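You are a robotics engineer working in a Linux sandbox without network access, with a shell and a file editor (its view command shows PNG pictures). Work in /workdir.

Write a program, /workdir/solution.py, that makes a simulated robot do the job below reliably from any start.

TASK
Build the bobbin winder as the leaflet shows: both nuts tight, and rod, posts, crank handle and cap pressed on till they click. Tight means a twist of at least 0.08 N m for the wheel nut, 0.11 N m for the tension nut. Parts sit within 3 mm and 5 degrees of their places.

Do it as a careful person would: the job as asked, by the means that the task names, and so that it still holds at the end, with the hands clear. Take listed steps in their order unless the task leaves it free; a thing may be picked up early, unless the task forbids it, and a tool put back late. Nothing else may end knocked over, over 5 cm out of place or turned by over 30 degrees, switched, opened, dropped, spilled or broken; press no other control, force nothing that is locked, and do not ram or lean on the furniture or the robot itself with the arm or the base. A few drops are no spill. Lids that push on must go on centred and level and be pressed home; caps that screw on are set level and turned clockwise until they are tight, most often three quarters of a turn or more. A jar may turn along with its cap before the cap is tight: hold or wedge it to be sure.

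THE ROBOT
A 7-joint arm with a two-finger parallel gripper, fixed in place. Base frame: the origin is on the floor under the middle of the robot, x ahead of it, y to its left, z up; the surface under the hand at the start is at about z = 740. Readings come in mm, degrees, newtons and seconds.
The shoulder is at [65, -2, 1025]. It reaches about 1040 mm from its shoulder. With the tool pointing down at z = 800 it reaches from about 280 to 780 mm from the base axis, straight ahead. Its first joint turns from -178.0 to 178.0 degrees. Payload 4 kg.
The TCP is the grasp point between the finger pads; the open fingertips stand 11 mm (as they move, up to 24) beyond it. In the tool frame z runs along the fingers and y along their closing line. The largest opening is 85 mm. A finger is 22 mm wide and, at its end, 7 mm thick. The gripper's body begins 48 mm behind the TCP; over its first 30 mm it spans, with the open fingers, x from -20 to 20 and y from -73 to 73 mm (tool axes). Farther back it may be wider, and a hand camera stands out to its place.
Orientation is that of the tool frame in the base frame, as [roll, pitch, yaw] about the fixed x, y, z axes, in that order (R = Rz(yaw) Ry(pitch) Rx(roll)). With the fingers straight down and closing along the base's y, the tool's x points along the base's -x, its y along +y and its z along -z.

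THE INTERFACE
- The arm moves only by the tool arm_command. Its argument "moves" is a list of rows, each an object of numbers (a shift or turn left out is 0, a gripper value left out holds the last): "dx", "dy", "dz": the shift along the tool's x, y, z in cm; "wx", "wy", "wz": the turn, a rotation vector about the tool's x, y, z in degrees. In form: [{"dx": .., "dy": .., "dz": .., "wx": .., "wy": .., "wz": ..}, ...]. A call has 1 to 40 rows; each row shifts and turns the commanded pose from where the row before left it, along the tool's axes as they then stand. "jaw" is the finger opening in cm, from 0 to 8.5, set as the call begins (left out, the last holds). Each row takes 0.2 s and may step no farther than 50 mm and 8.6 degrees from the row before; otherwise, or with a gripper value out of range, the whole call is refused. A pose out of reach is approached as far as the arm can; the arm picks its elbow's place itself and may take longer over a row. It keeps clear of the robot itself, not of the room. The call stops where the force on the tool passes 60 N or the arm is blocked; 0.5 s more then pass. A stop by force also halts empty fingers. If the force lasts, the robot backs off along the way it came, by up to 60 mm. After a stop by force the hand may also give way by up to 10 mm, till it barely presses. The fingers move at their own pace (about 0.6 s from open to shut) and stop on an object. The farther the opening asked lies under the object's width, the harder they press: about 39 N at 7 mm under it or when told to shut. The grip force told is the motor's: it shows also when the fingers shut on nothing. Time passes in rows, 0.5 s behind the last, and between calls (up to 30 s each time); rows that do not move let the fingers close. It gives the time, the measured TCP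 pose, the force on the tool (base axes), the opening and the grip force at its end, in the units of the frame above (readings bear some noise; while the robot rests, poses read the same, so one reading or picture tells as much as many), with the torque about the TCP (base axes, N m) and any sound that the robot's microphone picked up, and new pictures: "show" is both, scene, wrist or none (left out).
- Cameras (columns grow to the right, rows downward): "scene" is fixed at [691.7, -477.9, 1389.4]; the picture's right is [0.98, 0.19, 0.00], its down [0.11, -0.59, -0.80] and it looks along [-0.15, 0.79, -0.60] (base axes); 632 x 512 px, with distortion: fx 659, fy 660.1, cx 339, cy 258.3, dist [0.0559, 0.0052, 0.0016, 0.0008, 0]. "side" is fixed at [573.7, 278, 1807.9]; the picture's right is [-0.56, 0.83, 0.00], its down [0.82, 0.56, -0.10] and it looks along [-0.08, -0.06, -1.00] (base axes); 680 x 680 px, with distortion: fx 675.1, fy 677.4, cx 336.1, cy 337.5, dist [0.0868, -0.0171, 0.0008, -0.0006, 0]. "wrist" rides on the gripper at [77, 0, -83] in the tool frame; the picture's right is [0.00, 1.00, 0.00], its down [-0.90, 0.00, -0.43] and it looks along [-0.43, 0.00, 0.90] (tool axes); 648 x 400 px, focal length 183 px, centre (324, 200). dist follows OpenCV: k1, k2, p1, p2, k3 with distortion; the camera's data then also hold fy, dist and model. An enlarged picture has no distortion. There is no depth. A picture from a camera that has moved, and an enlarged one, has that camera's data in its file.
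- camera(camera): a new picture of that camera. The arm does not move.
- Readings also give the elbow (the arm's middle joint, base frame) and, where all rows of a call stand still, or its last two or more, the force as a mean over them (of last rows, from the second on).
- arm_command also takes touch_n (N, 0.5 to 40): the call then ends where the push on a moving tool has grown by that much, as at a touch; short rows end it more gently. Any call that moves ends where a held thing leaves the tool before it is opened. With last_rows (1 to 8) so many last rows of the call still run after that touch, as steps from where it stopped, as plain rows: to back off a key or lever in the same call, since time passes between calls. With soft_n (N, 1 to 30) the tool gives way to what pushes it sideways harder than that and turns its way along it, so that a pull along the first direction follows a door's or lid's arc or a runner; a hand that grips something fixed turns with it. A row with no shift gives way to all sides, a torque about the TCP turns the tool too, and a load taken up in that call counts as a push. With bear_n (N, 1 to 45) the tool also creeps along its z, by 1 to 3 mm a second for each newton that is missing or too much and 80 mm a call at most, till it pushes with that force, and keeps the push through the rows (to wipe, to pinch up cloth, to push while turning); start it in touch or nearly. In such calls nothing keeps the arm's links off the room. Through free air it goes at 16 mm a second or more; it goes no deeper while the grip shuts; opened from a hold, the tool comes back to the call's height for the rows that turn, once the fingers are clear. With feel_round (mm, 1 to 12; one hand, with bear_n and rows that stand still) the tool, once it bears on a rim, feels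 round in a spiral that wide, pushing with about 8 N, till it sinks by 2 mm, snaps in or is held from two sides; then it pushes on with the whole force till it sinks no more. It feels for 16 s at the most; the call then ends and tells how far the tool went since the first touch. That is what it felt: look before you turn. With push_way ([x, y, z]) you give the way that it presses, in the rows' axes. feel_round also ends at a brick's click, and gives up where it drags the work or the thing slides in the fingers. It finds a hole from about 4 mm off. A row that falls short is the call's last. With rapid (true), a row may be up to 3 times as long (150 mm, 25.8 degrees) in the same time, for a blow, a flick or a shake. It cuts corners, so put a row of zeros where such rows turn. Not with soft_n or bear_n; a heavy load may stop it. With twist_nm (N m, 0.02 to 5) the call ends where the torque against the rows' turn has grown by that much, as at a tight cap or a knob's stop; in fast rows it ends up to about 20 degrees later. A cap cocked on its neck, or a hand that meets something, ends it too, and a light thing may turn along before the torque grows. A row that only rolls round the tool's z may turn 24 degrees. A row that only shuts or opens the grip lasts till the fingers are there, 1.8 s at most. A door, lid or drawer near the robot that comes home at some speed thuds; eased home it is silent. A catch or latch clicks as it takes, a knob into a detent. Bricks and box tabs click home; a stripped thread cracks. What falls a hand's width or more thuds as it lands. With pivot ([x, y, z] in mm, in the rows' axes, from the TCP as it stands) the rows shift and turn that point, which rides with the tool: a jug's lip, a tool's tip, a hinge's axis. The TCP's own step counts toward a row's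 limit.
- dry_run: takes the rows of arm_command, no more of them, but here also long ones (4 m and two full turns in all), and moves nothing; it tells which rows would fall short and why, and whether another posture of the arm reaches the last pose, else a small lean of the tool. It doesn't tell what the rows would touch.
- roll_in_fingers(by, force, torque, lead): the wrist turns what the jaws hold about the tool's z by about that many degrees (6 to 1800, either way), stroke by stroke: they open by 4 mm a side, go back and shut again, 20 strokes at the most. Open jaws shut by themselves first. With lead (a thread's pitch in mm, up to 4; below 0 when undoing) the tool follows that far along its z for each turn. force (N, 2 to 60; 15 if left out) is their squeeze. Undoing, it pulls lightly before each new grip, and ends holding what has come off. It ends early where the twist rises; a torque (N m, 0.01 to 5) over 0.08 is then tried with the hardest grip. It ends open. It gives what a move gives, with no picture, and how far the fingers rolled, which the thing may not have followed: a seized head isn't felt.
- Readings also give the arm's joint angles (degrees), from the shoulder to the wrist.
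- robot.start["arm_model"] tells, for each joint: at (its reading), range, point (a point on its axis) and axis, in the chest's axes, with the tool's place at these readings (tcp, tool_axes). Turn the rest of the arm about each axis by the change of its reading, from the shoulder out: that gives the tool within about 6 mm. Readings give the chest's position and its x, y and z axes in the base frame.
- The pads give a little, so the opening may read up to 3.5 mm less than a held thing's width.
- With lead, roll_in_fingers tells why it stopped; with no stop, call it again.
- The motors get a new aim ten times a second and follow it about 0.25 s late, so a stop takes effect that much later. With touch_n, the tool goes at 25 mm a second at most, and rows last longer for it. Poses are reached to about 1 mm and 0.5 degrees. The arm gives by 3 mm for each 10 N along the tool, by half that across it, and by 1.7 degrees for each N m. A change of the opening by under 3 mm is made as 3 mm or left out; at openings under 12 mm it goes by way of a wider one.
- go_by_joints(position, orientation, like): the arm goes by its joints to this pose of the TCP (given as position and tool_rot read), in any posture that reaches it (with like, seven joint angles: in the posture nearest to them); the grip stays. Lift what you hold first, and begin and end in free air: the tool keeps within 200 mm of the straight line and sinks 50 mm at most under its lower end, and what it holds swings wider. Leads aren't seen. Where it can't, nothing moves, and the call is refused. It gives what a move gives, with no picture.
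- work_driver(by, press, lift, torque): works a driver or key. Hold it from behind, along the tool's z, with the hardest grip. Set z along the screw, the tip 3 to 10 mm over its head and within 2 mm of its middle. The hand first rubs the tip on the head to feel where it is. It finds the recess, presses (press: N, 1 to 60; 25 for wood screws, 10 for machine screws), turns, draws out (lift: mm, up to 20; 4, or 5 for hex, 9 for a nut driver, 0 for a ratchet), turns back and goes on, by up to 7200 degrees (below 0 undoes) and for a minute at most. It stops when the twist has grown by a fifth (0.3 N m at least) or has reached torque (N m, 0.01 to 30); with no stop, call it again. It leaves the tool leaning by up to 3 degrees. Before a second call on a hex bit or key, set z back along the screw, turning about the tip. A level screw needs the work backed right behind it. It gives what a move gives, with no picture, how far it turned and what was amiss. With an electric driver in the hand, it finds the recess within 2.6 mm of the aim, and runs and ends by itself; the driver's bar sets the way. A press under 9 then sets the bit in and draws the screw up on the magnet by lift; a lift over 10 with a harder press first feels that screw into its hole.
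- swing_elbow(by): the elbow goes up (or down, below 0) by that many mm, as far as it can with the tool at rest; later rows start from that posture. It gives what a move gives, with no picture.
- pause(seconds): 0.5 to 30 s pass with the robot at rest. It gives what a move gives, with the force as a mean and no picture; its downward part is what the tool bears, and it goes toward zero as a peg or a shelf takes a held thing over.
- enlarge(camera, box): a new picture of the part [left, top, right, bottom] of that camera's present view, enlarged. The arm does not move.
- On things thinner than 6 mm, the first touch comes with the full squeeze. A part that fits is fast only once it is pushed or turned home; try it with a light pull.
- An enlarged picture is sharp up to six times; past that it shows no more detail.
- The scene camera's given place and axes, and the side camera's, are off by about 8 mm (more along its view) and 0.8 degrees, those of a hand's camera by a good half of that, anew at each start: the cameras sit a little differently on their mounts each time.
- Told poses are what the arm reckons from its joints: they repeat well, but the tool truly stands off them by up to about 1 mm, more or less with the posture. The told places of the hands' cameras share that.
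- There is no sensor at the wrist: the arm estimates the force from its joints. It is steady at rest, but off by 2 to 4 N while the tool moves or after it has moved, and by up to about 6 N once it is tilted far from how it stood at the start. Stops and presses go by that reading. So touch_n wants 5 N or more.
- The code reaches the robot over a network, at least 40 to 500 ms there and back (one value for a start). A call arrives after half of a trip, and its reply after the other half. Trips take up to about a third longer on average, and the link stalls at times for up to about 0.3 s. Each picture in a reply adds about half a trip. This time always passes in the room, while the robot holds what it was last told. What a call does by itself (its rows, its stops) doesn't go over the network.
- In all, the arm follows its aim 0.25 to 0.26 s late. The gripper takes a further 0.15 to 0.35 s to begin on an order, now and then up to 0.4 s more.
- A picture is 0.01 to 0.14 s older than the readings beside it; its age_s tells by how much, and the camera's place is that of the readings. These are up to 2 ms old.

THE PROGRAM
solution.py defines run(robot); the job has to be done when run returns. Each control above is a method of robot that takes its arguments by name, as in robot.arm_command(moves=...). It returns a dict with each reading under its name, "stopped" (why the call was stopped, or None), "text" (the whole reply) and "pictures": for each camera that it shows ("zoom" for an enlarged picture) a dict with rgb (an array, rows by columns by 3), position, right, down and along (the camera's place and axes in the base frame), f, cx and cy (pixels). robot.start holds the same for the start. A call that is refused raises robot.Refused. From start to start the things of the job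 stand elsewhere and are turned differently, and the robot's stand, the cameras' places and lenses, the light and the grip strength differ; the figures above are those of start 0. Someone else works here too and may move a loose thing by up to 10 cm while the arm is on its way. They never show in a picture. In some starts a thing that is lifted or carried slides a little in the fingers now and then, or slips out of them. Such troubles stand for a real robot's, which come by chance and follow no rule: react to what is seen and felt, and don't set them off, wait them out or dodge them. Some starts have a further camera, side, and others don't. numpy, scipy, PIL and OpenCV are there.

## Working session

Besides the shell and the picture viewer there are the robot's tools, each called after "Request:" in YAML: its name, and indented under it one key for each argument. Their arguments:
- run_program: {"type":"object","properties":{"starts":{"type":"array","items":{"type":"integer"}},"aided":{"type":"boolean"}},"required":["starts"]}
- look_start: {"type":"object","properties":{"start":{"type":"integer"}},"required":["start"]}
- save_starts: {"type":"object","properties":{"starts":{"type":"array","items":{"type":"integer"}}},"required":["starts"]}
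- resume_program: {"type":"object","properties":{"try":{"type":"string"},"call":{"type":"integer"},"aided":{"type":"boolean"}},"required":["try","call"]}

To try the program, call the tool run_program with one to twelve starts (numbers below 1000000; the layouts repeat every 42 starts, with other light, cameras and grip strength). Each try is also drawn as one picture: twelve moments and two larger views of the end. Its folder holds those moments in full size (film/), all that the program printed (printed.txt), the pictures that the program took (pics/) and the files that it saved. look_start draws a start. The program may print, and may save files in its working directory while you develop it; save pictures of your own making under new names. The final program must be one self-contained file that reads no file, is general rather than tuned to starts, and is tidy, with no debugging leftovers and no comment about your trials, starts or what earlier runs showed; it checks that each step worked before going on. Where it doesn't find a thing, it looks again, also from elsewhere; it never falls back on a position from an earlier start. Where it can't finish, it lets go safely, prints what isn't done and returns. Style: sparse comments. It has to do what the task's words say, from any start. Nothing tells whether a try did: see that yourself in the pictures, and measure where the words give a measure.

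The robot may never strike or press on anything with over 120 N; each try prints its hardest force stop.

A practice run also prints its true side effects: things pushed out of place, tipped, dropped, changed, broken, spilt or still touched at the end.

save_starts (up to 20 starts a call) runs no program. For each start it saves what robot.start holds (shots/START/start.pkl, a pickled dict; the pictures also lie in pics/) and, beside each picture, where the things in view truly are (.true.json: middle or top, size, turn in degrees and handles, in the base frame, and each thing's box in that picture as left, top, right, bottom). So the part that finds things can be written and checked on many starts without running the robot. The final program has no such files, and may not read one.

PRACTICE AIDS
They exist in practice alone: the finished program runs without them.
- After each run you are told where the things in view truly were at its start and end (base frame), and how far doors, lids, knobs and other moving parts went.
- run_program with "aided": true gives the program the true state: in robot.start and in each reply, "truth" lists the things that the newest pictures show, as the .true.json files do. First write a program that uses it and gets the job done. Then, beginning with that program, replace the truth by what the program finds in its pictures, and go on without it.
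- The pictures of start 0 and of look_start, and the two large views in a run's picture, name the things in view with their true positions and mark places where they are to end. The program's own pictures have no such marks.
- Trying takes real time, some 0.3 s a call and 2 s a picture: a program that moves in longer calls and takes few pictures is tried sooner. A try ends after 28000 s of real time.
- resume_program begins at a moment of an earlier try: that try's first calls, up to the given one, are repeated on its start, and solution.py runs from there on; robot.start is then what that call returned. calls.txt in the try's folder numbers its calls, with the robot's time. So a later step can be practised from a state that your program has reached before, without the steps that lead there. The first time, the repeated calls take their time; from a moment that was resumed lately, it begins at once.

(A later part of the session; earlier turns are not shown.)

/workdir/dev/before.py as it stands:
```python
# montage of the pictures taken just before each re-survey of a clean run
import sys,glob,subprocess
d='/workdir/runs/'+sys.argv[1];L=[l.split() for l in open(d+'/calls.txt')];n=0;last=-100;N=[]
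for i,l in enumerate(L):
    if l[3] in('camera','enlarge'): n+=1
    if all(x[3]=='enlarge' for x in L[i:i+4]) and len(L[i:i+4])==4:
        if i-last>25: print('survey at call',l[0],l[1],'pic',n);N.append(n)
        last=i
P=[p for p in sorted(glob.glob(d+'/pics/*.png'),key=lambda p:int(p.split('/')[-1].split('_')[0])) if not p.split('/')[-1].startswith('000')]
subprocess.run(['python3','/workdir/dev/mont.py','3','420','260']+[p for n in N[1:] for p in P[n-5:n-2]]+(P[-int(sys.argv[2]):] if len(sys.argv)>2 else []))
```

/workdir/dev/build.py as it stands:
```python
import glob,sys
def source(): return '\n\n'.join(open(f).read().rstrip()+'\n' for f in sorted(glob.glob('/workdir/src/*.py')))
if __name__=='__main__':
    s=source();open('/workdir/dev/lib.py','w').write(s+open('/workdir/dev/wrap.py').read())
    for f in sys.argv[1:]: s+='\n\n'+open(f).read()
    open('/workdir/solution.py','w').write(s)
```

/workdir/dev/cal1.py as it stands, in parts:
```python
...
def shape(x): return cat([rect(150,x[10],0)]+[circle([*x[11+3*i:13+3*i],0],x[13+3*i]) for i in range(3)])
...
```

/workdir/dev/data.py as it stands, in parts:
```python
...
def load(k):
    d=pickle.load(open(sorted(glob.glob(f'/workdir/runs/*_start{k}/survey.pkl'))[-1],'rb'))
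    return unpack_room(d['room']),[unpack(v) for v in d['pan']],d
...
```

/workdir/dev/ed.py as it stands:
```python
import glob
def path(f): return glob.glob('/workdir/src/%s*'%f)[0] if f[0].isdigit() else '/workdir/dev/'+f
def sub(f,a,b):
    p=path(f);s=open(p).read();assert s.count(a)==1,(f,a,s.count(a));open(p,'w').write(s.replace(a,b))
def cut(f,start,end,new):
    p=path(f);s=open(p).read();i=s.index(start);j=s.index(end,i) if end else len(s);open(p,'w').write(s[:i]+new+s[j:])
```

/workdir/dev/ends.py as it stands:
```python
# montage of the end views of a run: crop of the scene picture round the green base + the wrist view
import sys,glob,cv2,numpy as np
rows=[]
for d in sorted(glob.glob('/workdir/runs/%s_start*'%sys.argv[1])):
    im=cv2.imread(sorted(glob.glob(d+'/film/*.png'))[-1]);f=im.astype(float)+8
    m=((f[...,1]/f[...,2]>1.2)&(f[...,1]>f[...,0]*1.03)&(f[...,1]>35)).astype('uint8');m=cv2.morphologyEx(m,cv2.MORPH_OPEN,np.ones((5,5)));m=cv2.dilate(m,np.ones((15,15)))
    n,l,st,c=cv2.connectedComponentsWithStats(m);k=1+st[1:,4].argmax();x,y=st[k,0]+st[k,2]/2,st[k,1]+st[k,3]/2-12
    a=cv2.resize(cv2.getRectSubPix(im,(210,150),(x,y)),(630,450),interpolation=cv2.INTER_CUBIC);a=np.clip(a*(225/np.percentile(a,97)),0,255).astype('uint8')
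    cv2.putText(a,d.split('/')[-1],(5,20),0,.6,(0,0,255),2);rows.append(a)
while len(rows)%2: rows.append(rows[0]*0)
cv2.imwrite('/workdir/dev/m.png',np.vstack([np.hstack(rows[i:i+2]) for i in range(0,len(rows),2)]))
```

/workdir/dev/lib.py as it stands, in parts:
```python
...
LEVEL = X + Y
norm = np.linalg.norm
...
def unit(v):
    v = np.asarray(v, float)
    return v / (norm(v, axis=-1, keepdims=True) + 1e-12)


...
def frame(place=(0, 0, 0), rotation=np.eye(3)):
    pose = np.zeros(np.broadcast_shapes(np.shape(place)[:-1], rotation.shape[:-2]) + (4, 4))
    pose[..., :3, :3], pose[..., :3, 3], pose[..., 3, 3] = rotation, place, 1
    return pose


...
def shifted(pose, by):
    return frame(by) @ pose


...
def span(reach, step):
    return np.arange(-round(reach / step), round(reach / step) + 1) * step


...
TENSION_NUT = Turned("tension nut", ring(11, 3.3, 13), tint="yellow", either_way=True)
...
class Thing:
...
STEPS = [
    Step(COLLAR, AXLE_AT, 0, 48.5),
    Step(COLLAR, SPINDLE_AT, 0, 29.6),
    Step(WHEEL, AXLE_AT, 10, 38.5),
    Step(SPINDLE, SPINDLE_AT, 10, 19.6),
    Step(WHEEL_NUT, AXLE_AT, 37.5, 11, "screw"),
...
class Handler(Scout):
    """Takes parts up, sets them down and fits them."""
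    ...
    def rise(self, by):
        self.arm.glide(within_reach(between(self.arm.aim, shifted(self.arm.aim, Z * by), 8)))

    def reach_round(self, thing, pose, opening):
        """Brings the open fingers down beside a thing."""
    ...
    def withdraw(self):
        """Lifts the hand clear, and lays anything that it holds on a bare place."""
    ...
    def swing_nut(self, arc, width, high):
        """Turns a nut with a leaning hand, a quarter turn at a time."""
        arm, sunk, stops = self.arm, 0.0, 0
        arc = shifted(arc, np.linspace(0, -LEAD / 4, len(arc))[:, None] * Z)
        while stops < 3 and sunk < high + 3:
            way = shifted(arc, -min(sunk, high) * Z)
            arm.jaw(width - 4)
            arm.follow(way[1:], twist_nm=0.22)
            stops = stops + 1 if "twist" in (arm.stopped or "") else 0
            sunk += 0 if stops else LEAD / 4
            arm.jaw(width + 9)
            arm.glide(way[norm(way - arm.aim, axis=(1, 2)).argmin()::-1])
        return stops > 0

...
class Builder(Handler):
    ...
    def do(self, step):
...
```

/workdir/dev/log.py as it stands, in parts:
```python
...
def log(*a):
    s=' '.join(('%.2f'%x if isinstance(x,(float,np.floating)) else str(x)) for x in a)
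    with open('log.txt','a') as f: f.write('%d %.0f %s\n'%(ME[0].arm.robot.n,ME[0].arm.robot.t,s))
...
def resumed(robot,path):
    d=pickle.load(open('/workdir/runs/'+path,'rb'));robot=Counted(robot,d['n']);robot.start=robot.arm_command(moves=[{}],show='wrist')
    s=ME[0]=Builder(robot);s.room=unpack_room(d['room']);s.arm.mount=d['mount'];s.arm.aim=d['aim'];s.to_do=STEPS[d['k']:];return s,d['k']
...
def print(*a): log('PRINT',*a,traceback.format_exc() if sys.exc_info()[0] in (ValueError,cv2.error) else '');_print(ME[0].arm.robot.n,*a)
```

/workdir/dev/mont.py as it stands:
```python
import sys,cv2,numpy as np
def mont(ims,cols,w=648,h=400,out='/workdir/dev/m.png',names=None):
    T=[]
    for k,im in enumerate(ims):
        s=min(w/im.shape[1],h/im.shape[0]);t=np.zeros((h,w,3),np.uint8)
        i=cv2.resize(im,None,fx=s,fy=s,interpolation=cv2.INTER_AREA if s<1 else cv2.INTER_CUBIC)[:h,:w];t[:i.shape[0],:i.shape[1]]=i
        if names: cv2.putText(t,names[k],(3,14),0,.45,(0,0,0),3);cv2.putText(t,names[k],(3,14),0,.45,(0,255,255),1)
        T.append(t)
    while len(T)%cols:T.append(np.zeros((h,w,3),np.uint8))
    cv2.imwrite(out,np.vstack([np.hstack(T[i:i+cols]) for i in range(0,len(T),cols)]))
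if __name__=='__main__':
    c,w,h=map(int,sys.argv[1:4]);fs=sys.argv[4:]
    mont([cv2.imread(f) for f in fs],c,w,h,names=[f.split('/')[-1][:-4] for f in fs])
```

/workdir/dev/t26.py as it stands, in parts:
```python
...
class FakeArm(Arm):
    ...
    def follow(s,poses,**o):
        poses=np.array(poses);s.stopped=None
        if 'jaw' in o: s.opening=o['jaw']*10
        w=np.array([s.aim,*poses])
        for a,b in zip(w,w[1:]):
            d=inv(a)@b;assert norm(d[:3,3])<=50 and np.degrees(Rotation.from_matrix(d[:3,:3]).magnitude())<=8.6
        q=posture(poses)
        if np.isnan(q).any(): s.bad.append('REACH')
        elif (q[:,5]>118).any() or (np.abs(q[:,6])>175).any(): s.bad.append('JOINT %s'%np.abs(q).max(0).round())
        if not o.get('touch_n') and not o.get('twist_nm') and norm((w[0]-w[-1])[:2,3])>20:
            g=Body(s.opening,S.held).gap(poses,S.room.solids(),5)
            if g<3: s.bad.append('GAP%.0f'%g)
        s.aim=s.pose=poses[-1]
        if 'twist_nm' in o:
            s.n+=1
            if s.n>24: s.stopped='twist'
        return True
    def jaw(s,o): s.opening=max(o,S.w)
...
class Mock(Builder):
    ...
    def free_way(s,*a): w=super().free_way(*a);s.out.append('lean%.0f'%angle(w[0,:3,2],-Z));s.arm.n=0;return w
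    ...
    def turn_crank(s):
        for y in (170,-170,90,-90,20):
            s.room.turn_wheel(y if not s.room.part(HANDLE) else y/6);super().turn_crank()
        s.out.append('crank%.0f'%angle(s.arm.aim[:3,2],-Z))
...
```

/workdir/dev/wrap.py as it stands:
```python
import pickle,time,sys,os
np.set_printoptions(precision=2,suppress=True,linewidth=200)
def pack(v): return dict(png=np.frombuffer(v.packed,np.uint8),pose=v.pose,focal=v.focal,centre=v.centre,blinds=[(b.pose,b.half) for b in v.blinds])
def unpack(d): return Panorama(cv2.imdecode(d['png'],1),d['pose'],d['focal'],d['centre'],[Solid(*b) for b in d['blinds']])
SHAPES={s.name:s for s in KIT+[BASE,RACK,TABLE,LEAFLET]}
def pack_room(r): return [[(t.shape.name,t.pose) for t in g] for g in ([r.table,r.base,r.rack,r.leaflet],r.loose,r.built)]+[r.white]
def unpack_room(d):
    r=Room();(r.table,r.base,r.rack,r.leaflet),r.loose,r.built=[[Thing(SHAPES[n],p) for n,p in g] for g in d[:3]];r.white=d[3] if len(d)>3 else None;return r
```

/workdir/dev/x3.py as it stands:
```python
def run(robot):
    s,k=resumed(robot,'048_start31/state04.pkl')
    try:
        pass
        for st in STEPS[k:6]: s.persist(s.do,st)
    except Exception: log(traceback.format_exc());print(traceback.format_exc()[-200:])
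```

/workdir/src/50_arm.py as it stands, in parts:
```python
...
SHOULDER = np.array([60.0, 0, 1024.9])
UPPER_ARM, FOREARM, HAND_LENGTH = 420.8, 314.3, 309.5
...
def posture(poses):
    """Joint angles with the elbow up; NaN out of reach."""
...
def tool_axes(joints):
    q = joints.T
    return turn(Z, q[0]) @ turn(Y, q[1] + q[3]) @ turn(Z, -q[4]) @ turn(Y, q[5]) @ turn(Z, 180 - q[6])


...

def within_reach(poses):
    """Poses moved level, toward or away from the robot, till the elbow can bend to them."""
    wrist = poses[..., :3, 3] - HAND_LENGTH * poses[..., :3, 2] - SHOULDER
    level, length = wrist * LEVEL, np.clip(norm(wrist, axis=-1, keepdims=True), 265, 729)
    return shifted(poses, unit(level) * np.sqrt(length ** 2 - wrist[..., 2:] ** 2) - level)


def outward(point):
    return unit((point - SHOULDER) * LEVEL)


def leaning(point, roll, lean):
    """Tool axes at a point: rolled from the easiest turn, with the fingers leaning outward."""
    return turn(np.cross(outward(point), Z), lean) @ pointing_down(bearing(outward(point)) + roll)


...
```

```bash
cd /workdir; grep -v "^.* mem" runs/049_start31/log.txt | sed -n '10,62p' | cut -c1-200
```

```text
276 401    stop arm_command stopped in row 8: touch [] [-0.7  0.2 -0.5]
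277 402   lower (1.2, 7) [ 0.11 -0.03  2.28] F [-1.8  0.   2.8]
286 414  check wheel nut 5.82 [-0.06 -0.26  5.82] a 0.50
288 420   lower (3, 9) [ 0.52 -0.29 -0.79] F [-0.5 -0.2  1.2]
290 426    swing [736.5 315.3 832.3] -20.40 F [ 1.6 -1.6 -1.3] M [-0.12 -0.09  0.04] 23.90 19.30 None []
294 435    swing [735.9 315.5 832.3] -20.40 F [ 0.7 -2.5 -1.3] M [0.02 0.15 0.01] 23.90 18.70 None []
298 444    swing [736.3 315.4 832.1] -20.60 F [ 3.1  0.4 -0.9] M [-0.11  0.15  0.17] 23.90 19.40 None []
302 455    swing [735.7 315.5 831.9] -20.30 F [-0.6 -0.5  0. ] M [-0.15  0.1   0.15] 23.90 19.50 None []
306 462    swing [738.8 307.2 832.6] 59.20 F [ 0.7  0.7 -0.5] M [-0.31  0.13  0.31] 23.90 19.60 stopped in row 3: the torque grew by the amount asked; the commanded pose is now the measured one []
310 469    swing [736.2 315.4 832.3] -20.60 F [ 2.5 -1.  -0.8] M [-0.06  0.01  0.09] 25.20 18.70 None []
314 476    swing [739.2 307.5 832.3] 60.80 F [-0.7  1.1  0.9] M [-0.15 -0.12  0.2 ] 25.20 18.80 stopped in row 3: the torque grew by the amount asked; the commanded pose is now the measured one []
318 482    swing [737.2 309.2 832.2] 38.70 F [ 0.5  0.6 -0.3] M [-0.2  -0.02  0.32] 25.90 19.10 stopped in row 5: the torque grew by the amount asked; the commanded pose is now the measured one []
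322 489    swing [736.5 310.5 832.2] 22.40 F [0.3 1.5 0.1] M [-0.06 -0.04  0.18] 23.90 17.50 stopped in row 8: the torque grew by the amount asked; the commanded pose is now the measured one []
326 497    swing [736.3 315.4 832.1] -20.70 F [ 1.4 -0.5 -0.8] M [-0.01 -0.19  0.22] 23.90 18.50 None []
330 506    swing [736.1 315.4 831.5] -20.90 F [ 3.1  0.1 -1.1] M [-0.1  -0.02  0.1 ] 23.90 18.30 None []
334 515    swing [736.2 315.3 831.2] -20.60 F [1.2 0.1 0. ] M [-0.24 -0.34  0.16] 23.90 18.60 None []
338 524    swing [736.1 315.7 830.9] -20.60 F [ 1.6  0.1 -1.3] M [-0.17 -0.21  0.06] 23.90 19.60 None []
342 533    swing [735.7 315.6 830.9] -20.50 F [-2.2 -0.4  1.2] M [-0.38  0.09  0.16] 23.90 19.10 None []
346 542    swing [736.3 315.2 829.9] -20.70 F [ 2.7  0.2 -0.8] M [-0.23 -0.03  0.09] 23.90 19.50 None []
350 549    swing [738.8 307.7 829.7] 58.00 F [-0.8  0.2 -0.9] M [-0.09 -0.06  0.15] 23.90 19.30 stopped in row 3: the torque grew by the amount asked; the commanded pose is now the measured one []
354 557    swing [737.2 315.1 830.4] -20.60 F [2.7 1.4 1.4] M [-0.07  0.03  0.08] 25.20 18.80 None []
358 566    swing [736.2 315.4 829.2] -20.40 F [ 3.1  0.3 -0.5] M [-0.18 -0.01  0.19] 25.20 18.90 None []
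362 576    swing [735.4 315.6 828.6] -20.50 F [ 0.   0.4 -1.7] M [-0.17  0.11  0.03] 25.20 18.40 None []
366 587    swing [735.6 315.8 828.9] -20.60 F [-1.2 -2.7 -0.2] M [-0.08 -0.22  0.13] 23.90 19.60 None []
370 596    swing [736.4 311.1 828.4] 20.70 F [ 0.3  0.7 -0.8] M [-0.01  0.15  0.21] 23.90 19.30 stopped in row 7: the torque grew by the amount asked; the commanded pose is now the measured one []
374 604    swing [735.5 315.6 828.4] -20.40 F [-4.6  0.2 -0.4] M [0.01 0.01 0.15] 23.90 16.80 None []
378 614    swing [736.5 315.3 828.7] -20.50 F [ 0.1 -1.6  2.9] M [-0.08 -0.07  0.2 ] 23.90 18.60 None []
382 624    swing [735.8 315.6 827.9] -20.40 F [-0.2  1.5 -0.1] M [-0.17  0.02 -0.1 ] 23.90 19.40 None []
386 633    swing [735.8 315.6 827.3] -20.40 F [-0.4  1.  -0.5] M [-0.34  0.1   0.  ] 23.90 19.50 None []
390 642    swing [735.9 315.6 827.4] -20.80 F [1. 1. 0.] M [-0.11 -0.09  0.27] 23.90 19.20 None []
394 651    swing [735.6 315.4 827.4] -20.40 F [ 2.2 -0.4 -0.2] M [-0.15 -0.09  0.1 ] 23.90 19.90 None []
398 662    swing [736.4 315.4 827.5] -20.20 F [ 2.4 -0.5 -0.3] M [-0.12 -0.25  0.14] 23.90 19.80 None []
402 671    swing [736.7 311.2 827.3] 18.90 F [ 0.5  0.4 -0.2] M [-0.27 -0.2   0.1 ] 24.50 21.10 stopped in row 9: the torque grew by the amount asked; the commanded pose is now the measured one []
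406 677    swing [739.7 306.9 827.2] 66.00 F [-1.8  0.7  0.1] M [-0.23  0.09  0.13] 24.50 16.40 stopped in row 2: the torque grew by the amount asked; the commanded pose is now the measured one []
410 681    swing [739.4 306.6 827. ] 66.70 F [-0.1  2.   0.3] M [-0.32 -0.05  0.24] 23.90 15.80 stopped in row 2: the torque grew by the amount asked; the commanded pose is now the measured one []
414 686    swing [739.8 306.9 827.2] 66.80 F [0.9 1.3 0.5] M [-0.13  0.02  0.16] 23.90 19.10 stopped in row 2: the torque grew by the amount asked; the commanded pose is now the measured one []
418 691    swing [739.5 306.3 827.2] 67.40 F [0.8 0.7 0.6] M [-0.26  0.22  0.22] 23.90 19.00 stopped in row 2: the torque grew by the amount asked; the commanded pose is now the measured one []
422 696    swing [739.3 306.3 827.2] 66.30 F [-1.1 -0.1  0.1] M [-0.2   0.09  0.16] 23.90 15.60 stopped in row 2: the torque grew by the amount asked; the commanded pose is now the measured one []
426 700    swing [739.2 306.1 827.3] 67.00 F [-0.7  0.3 -0.2] M [-0.28  0.11  0.16] 23.90 19.00 stopped in row 2: the torque grew by the amount asked; the commanded pose is now the measured one []
430 705    swing [739.2 306.2 827.6] 66.70 F [-1.3 -0.1  0. ] M [-0.14  0.02  0.13] 23.90 19.50 stopped in row 2: the torque grew by the amount asked; the commanded pose is now the measured one []
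439 716  check wheel nut -0.10 [-0.18 -0.3  -0.1 ] a 0.48
441 722   lower (3, 9) [-0.48 -0.29 -0.57] F [ 0.9 -0.2 -0.3]
443 724    swing [739.4 307.5 826.6] 62.80 F [-0.3  0.4 -0.3] M [-0.1  -0.17  0.22] 24.80 17.70 stopped in row 3: the torque grew by the amount asked; the commanded pose is now the measured one []
447 729    swing [739.6 306.6 826.7] 66.60 F [-0.5  0.9  0.6] M [-0.25  0.1   0.09] 23.90 19.00 stopped in row 2: the torque grew by the amount asked; the commanded pose is now the measured one []
451 734    swing [739.5 306.4 827.2] 67.00 F [-0.6  1.5 -0.3] M [-0.24 -0.09 -0.01] 23.90 18.70 stopped in row 2: the torque grew by the amount asked; the commanded pose is now the measured one []
455 739    swing [739.  305.9 827. ] 67.20 F [-0.4  1.5 -0.5] M [-0.41 -0.03  0.04] 23.90 19.40 stopped in row 2: the torque grew by the amount asked; the commanded pose is now the measured one []
459 743    swing [739.6 306.7 826.8] 67.50 F [-0.4  1.1 -0.2] M [-0.13  0.06  0.15] 23.90 19.20 stopped in row 2: the torque grew by the amount asked; the commanded pose is now the measured one []
463 748    swing [739.3 306.3 826.7] 66.90 F [ 0.3  2.7 -0.7] M [-0.51  0.01  0.14] 23.90 18.70 stopped in row 2: the torque grew by the amount asked; the commanded pose is now the measured one []
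467 752    swing [739.1 306.2 827.3] 64.90 F [ 1.   0.8 -0.2] M [-0.19 -0.04  0.18] 24.50 16.40 stopped in row 3: the torque grew by the amount asked; the commanded pose is now the measured one []
471 757    swing [739.2 305.7 826.8] 67.30 F [-0.7  0.2 -1. ] M [-0.15  0.06  0.13] 23.90 16.70 stopped in row 2: the torque grew by the amount asked; the commanded pose is now the measured one []
475 762    swing [739.3 306.6 827.1] 66.50 F [-0.2 -0.1 -0.3] M [-0.06 -0.06  0.  ] 23.90 19.00 stopped in row 2: the torque grew by the amount asked; the commanded pose is now the measured one []
479 766    swing [739.2 306.4 827.5] 66.60 F [ 0.1  0.7 -0.8] M [0.   0.03 0.14] 23.90 18.60 stopped in row 2: the torque grew by the amount asked; the commanded pose is now the measured one []
483 771    swing [739.1 306.7 827.9] 66.30 F [ 1.3  1.1 -0.1] M [-0.12  0.05  0.13] 23.90 18.70 stopped in row 2: the torque grew by the amount asked; the commanded pose is now the measured one []
```

```bash
cd /workdir/dev && python3 - <<'F'
from ed import *
sub('80',"while stops < 3 and","while stops < 4 and")
sub('80',"arm.jaw(width - 4)","arm.jaw(width - 6)")
sub('80',"twist_nm=0.22","twist_nm=0.27")
sub('80','''stops + 1 if "twist" in (arm.stopped or "") else 0''','''stops + 1 if "torque" in (arm.stopped or "") else 0''')
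sub('80',"return stops > 0","return stops == 4")
F
sed -i "s/s.stopped='twist'/s.stopped='torque'/; s/s.bad.append('JOINT %s'%np.abs(q).max(0).round())/s.bad.append('JOINT %s'%posture(w)[:,5].round())/" t26.py
cd .. && python3 dev/build.py && grep -c crack runs/049_start31/log.txt; grep -h "out of reach" runs/0[34]*/log.txt | cut -c1-250 | sort | uniq | head; cd dev; OMP_NUM_THREADS=1 python3 t26.py 048_start31
```

```text
0
collar 2.1(12>12) | collar 1.0(0>0) | wheel 2.1(31>31) | spindle 0.5(0>0) | nut 1.2(12>12) lean16 | handle crank22 5.9(24>24) 3.1(53>37) lean16 | disc 0.7(0>0) | disc 1.6(0>0 d3) | spring 1.3(12>12) | nut 0.5(0>0) roll | post 4.0(37>53) lean0 JOINT [110. 112. 114. 116. 117. 119. 121. 122. 123. 124. 124. 124. 124. 124. 123. 122. 120. 119. 118. 116. 114. 113. 111. 110.] | post 0.1(0>0) lean0 | rod 0.1(0>0) lean0 | seat 2.7(31>31) | spool 2.9(53>53) | cap 0.6(0>0) lean0 | bobbin 0.7(0>0) | bobbin 0.7(0>0) | bobbin 0.8(0>0) | end crank12 | 
```

```bash
cd /workdir/dev && python3 - <<'F'
s=open('../src/50_arm.py').read()
a=s.index('def within_reach(');b=s.index('def outward(')
s=s[:a]+'''def within_reach(poses):
    """Poses moved toward or away from the robot, and tilted, till elbow and wrist can bend to them."""
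    for _ in range(4):
        wrist = poses[..., :3, 3] - HAND_LENGTH * poses[..., :3, 2] - SHOULDER
        level, length = wrist * LEVEL, np.clip(norm(wrist, axis=-1, keepdims=True), 265, 729)
        poses = shifted(poses, unit(level) * np.sqrt(length ** 2 - wrist[..., 2:] ** 2) - level)
        joints = posture(poses)
        if not (joints[..., 5] > 114.5).any():
            break
        joints[..., 5] = np.minimum(joints[..., 5], 114)
        poses = frame(poses[..., :3, 3], tool_axes(joints))
    return poses


'''+s[b:]
open('../src/50_arm.py','w').write(s)
F
cd .. && python3 dev/build.py; cd dev; nproc; export OMP_NUM_THREADS=1; sed -i 's/q\[:,5\]>118/q[:,5]>116/' t26.py
for r in 048_start31 048_start73 048_start72 044_start19 044_start46 044_start49 044_start52 044_start53 044_start58 039_start13 039_start14 039_start15 039_start43; do echo $r; done | xargs -P 2 -I{} sh -c 'echo {} $(python3 t26.py {} 2>&1 | tr "|" "\n" | grep "!!\|JOINT\|GAP\|REACH\|Error\|lean[1-9]\|crank[1-9]")'
```

```text
2
048_start31 nut 1.2(12>12) lean16 handle crank22 5.9(24>24) 3.1(53>37) lean16 end crank12
048_start73 nut 1.2(12>12) lean16 handle crank22 5.9(24>24) 3.1(53>37) lean16 end crank12
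048_start72 handle crank12 4.3(12>12) 3.2(53>37) lean0
044_start19 handle crank25 5.1(0>0) 3.5(37>53) lean0
044_start46 handle crank12 3.6(0>0) 3.1(53>37) lean0
044_start49 handle crank25 4.1(0>0) 3.4(53>37) lean0
044_start52 handle crank25 4.2(37>53) lean0
044_start53 handle crank25 3.7(0>0) 3.3(53>37) lean0
044_start58 handle crank25 3.2(37>53) lean0
039_start14 handle crank25 3.7(37>53) lean0
039_start13 handle crank12 4.7(0>0) 3.4(45>45) lean0
039_start43 handle crank25 5.9(22>0) 3.5(37>53) lean0
039_start15 handle crank25 3.9(0>0) 3.5(37>53) lean0
```

```bash
cd /workdir && cat > dev/x6.py <<'F'
def forced(self,thing,high):
    global LEANS
    nut, width = Thing(thing.shape, shifted(thing.pose, Z * high)), 2 * thing.shape.radius
    old,LEANS=LEANS,np.array([16.])
    arc = self.free_way(nut.place + 5 * Z, width, thing, [0], -span(45, 7.5));LEANS=old
    self.reach_round(nut, arc[0], width + 9)
    tight = self.swing_nut(arc, width, high);self.rise(25)
    log('yaw',[(x.get('turn') or x.get('yaw') or x) for x in self.arm.robot.camera(camera='wrist')['truth'] if x['name']==thing.shape.name])
    return tight
def run(robot):
    s,k=resumed(robot,'048_start31/state04.pkl')
    try:
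        for st in STEPS[k:]:
            if st.shape is TENSION_NUT: Handler.tighten=forced
            s.do(st)
        s.turn_crank();s.withdraw()
    except Exception: log(traceback.format_exc());print(traceback.format_exc()[-200:])
F
python3 dev/build.py dev/wrap.py dev/log.py dev/x6.py
```

```text
(no output)
```

Request:
resume_program:
  try: "048_start31"
  call: 253
  aided: true

```text
start 31: the program ran to its end; ended at 1035 s after 367 calls; force stops 0; side effects: none; picture: runs/050_start31/film.png
truly, at the start (base frame, mm): winder base middle [650.0, 305.0, 775.0], turned 0.0 degrees; brass collar middle [256.0, 368.0, 745.0], turned 46.0 degrees; brass collar middle [475.0, 201.0, 745.0], turned 29.0 degrees; drive wheel middle [890.0, 200.0, 753.0], turned -95.0 degrees; tyred spindle middle [426.0, 148.0, 764.0], turned -105.0 degrees; tension disc middle [375.0, 193.0, 766.0], turned 1.0 degrees; tension disc middle [433.0, 194.0, 766.0], turned 1.0 degrees; tension spring middle [278.0, 172.0, 748.0], turned -45.0 degrees; spool seat middle [720.0, 169.0, 744.0], turned 62.0 degrees; large spool middle [918.0, 378.0, 769.0], turned 141.0 degrees; metal bobbin middle [636.0, 136.0, 745.0], turned 86.0 degrees; metal bobbin middle [497.0, 464.0, 745.0], turned -167.0 degrees; metal bobbin middle [573.0, 134.0, 745.0], turned 83.0 degrees; wheel nut middle [549.0, 201.0, 746.0], turned -180.0 degrees; crank handle middle [729.0, 414.0, 748.0], turned 31.0 degrees; tension nut middle [322.0, 488.0, 746.0], turned 117.0 degrees
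truly, at the end (base frame, mm): winder base middle [650.0, 305.0, 775.0], turned 0.0 degrees; brass collar middle [681.0, 313.0, 767.0], turned -96.0 degrees; drive wheel middle [742.0, 313.0, 785.0], turned 2.0 degrees; tyred spindle middle [680.0, 313.0, 796.0], turned -1.0 degrees; tension disc middle [588.0, 262.0, 777.0], turned -14.0 degrees; tension disc middle [588.0, 262.0, 772.0], turned -8.0 degrees; tension spring middle [589.0, 262.0, 788.0], turned -39.0 degrees; spool seat middle [720.0, 169.0, 744.0], turned 62.0 degrees; large spool middle [918.0, 378.0, 769.0], turned 141.0 degrees; metal bobbin middle [636.0, 136.0, 745.0], turned 86.0 degrees; metal bobbin middle [497.0, 464.0, 745.0], turned -167.0 degrees; metal bobbin middle [573.0, 134.0, 745.0], turned 83.0 degrees; wheel nut middle [742.0, 313.0, 806.0], turned 90.0 degrees; crank handle middle [781.0, 314.0, 800.0], turned -175.0 degrees; tension nut middle [312.0, 551.0, 746.0], turned 119.0 degrees; spool rod middle [313.0, 424.0, 792.0], turned 1.0 degrees
620 ins(s,t,*a)
                ~~~~^^^^^^^^
  File "solution.py", line 1686, in inspect
    raise Setback(f"the {shape.name} is not where it was")
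<run_path>.Setback: the tension nut is not where it was
```

```bash
cd /workdir && grep swing runs/050_start31/log.txt | sed 's/: the torque.*//' | awk '{print $NF=="[]"?"-":$NF}' | tr '\n' ' '; grep swing runs/050_start31/log.txt | tail -4 | cut -c1-130; sed -n '/STEP 5/,/STEP 6/p' runs/050_start31/log.txt | cut -c1-170; sed -i "s#048_start31/state04#050_start31/state09#; s/            s.do(st)/            s.persist(s.do,st)/" dev/x6.py;  python3 dev/build.py dev/wrap.py dev/log.py dev/x6.py; python3 -c "import pickle;print(pickle.load(open('runs/050_start31/state09.pkl','rb'))['n'])"
```

```text
- - - - - - - - - - - - - - - - - - - - - - - - 3 2 2 2 386 641    swing [739.7 308.  827.7] 64.20 F [0.  0.1 0.2] M [-0.25  0.15  0.04] 24.50 21.40 stopped in row 3: the torque grew by 
390 646    swing [739.6 307.2 827.6] 66.10 F [ 0.7  0.7 -0.3] M [-0.14  0.06  0.08] 24.50 19.90 stopped in row 2: the torque grew 
394 651    swing [739.7 307.4 827.1] 66.50 F [-0.3  0.4  0.7] M [ 0.05 -0.18  0.15] 23.90 18.70 stopped in row 2: the torque grew 
398 656    swing [739.6 306.6 827.7] 66.70 F [-0.7  2.  -0.3] M [-0.25 -0.05  0.29] 23.90 19.50 stopped in row 2: the torque grew 
407 667 STEP 5 crank handle cpu 1.64
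407 667   mem 138 75 3535
415 683  check drive wheel 0.15 [ 0.05 -0.31  0.15] a 0.57 yaw -51.88
419 695   lower (3, 9) [0.12 0.52 0.03] F [ 0.   0.6 -1.1]
431 720  check drive wheel 0.20 [-0.04  0.08  0.2 ] a 0.59 yaw 0.69
441 743  inspect crank handle [729. 414. 748.] moved [ 0.14 -0.14  0.24] tilt 90 a 0.59
441 743   plan 5.90 tilts 24 24 w 16 27.00 27.00 drop 0 0 held [-30.27   0.    11.06] q [32. 67.  0. 50.  0. 40. -1.] [  35.   48.    0.   95.   32.   48. -128.]
445 755   lower (3, 9) [ 0.59 -0.6   0.6 ] F [ 0.  -0.1  0.1]
448 758   held [-0.09 -0.29 -0.01] -0.0deg s27 a0.40
449 760   took 16.00 16.00
454 769   held [-0.    0.09 -0.08] 0.0deg s26 a0.39
455 773    stop arm_command stopped in row 11: touch [] [-0.1 -0.4  0.1]
456 774   lower (1.5, 6) [0.99 0.5  0.32] F [-0.6 -0.3  1.3]
464 784  inspect crank handle [514. 175. 747.] moved [-1.66 -0.68 -0.67] tilt 90 a 0.59
464 784   plan 3.37 tilts 53 37 w 16 27.00 27.00 drop 0 0 held [-7.3   0.   39.82] q [ -8.  64.  -0.  82. -47.  74. -31.] [ 33.  59.   0.  66.  44.  34. -72.]
466 791   lower (3, 9) [-0.1   0.55  0.43] F [-1.4  0.3 -0.5]
469 794   held [-0.09 -0.21 -0.02] 0.3deg s19 a0.19 | [-3.78  0.09  0.  ] 0.1deg s30 a0.28 SLID
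470 796   took 15.70 15.70
475 804   glance 0.71
476 804   held [-0.07  0.33 -1.76] -0.4deg s34 a0.28
477 806   lower (4, 8) [ 0.32 -0.1  -0.48] F [0.3 0.8 1.1]
479 811    stop arm_command stopped in row 12: touch [] [-0.7  0.8  0.3]
480 813    stop arm_command stopped in row 8: touch [] [-1.   0.9 -0.4]
480 813   lower (1.2, 7) [ 0.32  0.2  13.52] F [-0.6  0.4  0. ]
481 814   bytouch -1.08 False
483 816   held [-0.   -0.25  0.33] -0.0deg s-10 a-0.07 | [ 0.07 -0.42  5.34] 0.3deg s51 a0.40 SLID
484 817   lower (4, 8) [0.41 0.7  0.33] F [ 1.2 -0.8 -0.1]
486 822   lower (1.2, 7) [-0.09  0.1   0.13] F [-0.3 -0.2  1.5]
495 834  check crank handle 1.59 [-0.55 -0.01  1.59] a 0.50
497 843   lower (1.5, 6) [0.56 0.17 4.93] F [ 0.4 -0.4  4.3]
504 849    stop arm_command  ['heard: snap'] [-1.1  1.1 18.2]
512 860  check crank handle -0.60 [-0.3  -0.01 -0.6 ] a 0.53
512 860 STEP 6 tension disc cpu 7.70
604
```

Request:
resume_program:
  try: "050_start31"
  call: 604
  aided: true

```text
start 31: the program ran to its end; ended at 2064 s after 651 calls; force stops 0; side effects: none; picture: runs/051_start31/film.png
truly, at the start (base frame, mm): winder base middle [650.0, 305.0, 775.0], turned 0.0 degrees; brass collar middle [256.0, 368.0, 745.0], turned 46.0 degrees; brass collar middle [475.0, 201.0, 745.0], turned 29.0 degrees; drive wheel middle [890.0, 200.0, 753.0], turned -95.0 degrees; tyred spindle middle [426.0, 148.0, 764.0], turned -105.0 degrees; tension disc middle [375.0, 193.0, 766.0], turned 1.0 degrees; tension disc middle [433.0, 194.0, 766.0], turned 1.0 degrees; tension spring middle [278.0, 172.0, 748.0], turned -45.0 degrees; spool seat middle [720.0, 169.0, 744.0], turned 62.0 degrees; large spool middle [918.0, 378.0, 769.0], turned 141.0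 degrees; metal bobbin middle [636.0, 136.0, 745.0], turned 86.0 degrees; metal bobbin middle [497.0, 464.0, 745.0], turned -167.0 degrees; metal bobbin middle [573.0, 134.0, 745.0], turned 83.0 degrees; wheel nut middle [549.0, 201.0, 746.0], turned -180.0 degrees; crank handle middle [729.0, 414.0, 748.0], turned 31.0 degrees; tension nut middle [322.0, 488.0, 746.0], turned 117.0 degrees
truly, at the end (base frame, mm): winder base middle [650.0, 305.0, 775.0], turned 0.0 degrees; brass collar middle [681.0, 313.0, 767.0], turned -96.0 degrees; drive wheel middle [742.0, 312.0, 785.0], turned 1.0 degrees; tyred spindle middle [681.0, 313.0, 796.0], turned -1.0 degrees; tension disc middle [588.0, 262.0, 777.0], turned -14.0 degrees; tension disc middle [588.0, 262.0, 772.0], turned -8.0 degrees; tension spring middle [589.0, 262.0, 788.0], turned -39.0 degrees; spool seat middle [543.0, 341.0, 773.0], turned 24.0 degrees; large spool middle [543.0, 341.0, 806.0], turned 35.0 degrees; metal bobbin middle [642.0, 355.0, 767.0], turned 39.0 degrees; metal bobbin middle [600.0, 351.0, 767.0], turned -167.0 degrees; metal bobbin middle [681.0, 313.0, 813.0], turned 97.0 degrees; wheel nut middle [742.0, 313.0, 806.0], turned 90.0 degrees; crank handle middle [781.0, 313.0, 800.0], turned -176.0 degrees; tension nut middle [588.0, 263.0, 802.0], turned 110.0 degrees; spool rod middle [542.0, 341.0, 798.0], turned -1.0 degrees
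621 Setback: the tension nut is not where it was.
```

```bash
cd /workdir && grep swing runs/051_start31/log.txt | sed 's/: the torque.*//' | awk '{print $NF=="[]"?"-":$NF}' | tr '\n' ' '; echo; grep swing runs/051_start31/log.txt | tail -8 | cut -c1-130; grep " yaw \[" runs/051_start31/log.txt; grep -c snap runs/051_start31/log.txt; python3 dev/odd.py 051 | cut -c1-200; ls runs/050_start31/*held.jpg | tr '\n' ' '; python3 dev/mont.py 4 300 300 runs/050_start31/d04{69,76,83}_held.jpg
```

```text
- - - - - - - - 12 - - - - - - - - - - - - - - - 5 6 7 2 
823 1364    swing [581.9 265.2 824.8] -18.70 F [ 2.7  0.1 -0.5] M [-0.3  -0.18  0.17] 20.30 20.20 None []
827 1373    swing [581.6 265.3 824.6] -18.40 F [-2.   0.4 -0.3] M [-0.21 -0.1   0.15] 20.30 19.90 None []
831 1383    swing [581.6 265.2 825.1] -18.90 F [2.6 0.5 0.3] M [-0.13  0.08  0.15] 20.30 20.30 None []
835 1392    swing [581.2 265.5 824.1] -18.70 F [-2.6 -1.9  0.4] M [-0.14 -0.08  0.2 ] 20.30 20.30 None []
839 1400    swing [583.7 258.6 824.8] 44.40 F [-1.4  1.4  0.8] M [-0.17 -0.04  0.05] 20.30 20.40 stopped in row 5: the torque grew
843 1407    swing [583.5 258.6 824.9] 41.90 F [-0.5  0.8  1.1] M [-0.2  -0.12  0.2 ] 20.30 23.40 stopped in row 6: the torque grew
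847 1414    swing [583.1 259.  824.8] 36.70 F [0.1 0.6 0.9] M [-0.21 -0.13  0.16] 20.90 24.90 stopped in row 7: the torque grew by
851 1420    swing [585.9 256.9 824.9] 67.60 F [0.5 0.6 1.3] M [-0.38  0.09  0.19] 22.00 25.20 stopped in row 2: the torque grew by
855 1424 yaw [110.0]
4
== 051_start31
621 <9 tension nut> inspect tension nut [306. 474. 755.] moved [-16.21 -14.15 9.13] tilt 124 a 0.14
621 <9 tension nut> PRINT Setback: the tension nut is not where it was.
887 10 white post tries 12.0 13.2 2.2
runs/050_start31/d0267_held.jpg runs/050_start31/d0273_held.jpg runs/050_start31/d0448_held.jpg runs/050_start31/d0454_held.jpg runs/050_start31/d0469_held.jpg runs/050_start31/d0476_held.jpg runs/050_start31/d0483_held.jpg runs/050_start31/d0525_held.jpg runs/050_start31/d0530_held.jpg runs/050_start31/d0555_held.jpg runs/050_start31/d0560_held.jpg runs/050_start31/d0585_held.jpg runs/050_start31/d0591_held.jpg 
```

View /workdir/dev/m.png

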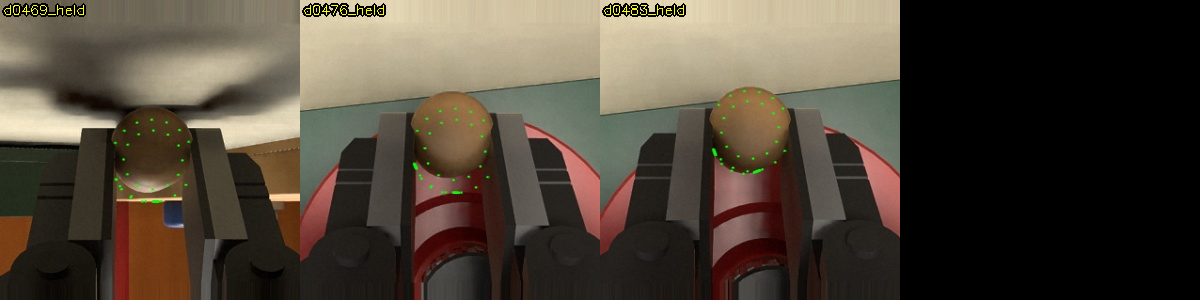

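```bash
cd /workdir && python3 dev/build.py && awk 'length>108 {print FILENAME": "FNR": "length}' src/*.py; wc -l solution.py src/*.py
```

```text
src/80_handling.py: 185: 110
  2079 solution.py
   136 src/10_geometry.py
   256 src/20_shapes.py
    73 src/30_hand.py
   197 src/40_vision.py
   214 src/50_arm.py
   117 src/60_room.py
   200 src/62_finder.py
   185 src/65_planner.py
    30 src/68_steps.py
    71 src/70_pilot.py
   188 src/75_survey.py
   299 src/80_handling.py
    89 src/90_job.py
  4134 total
```

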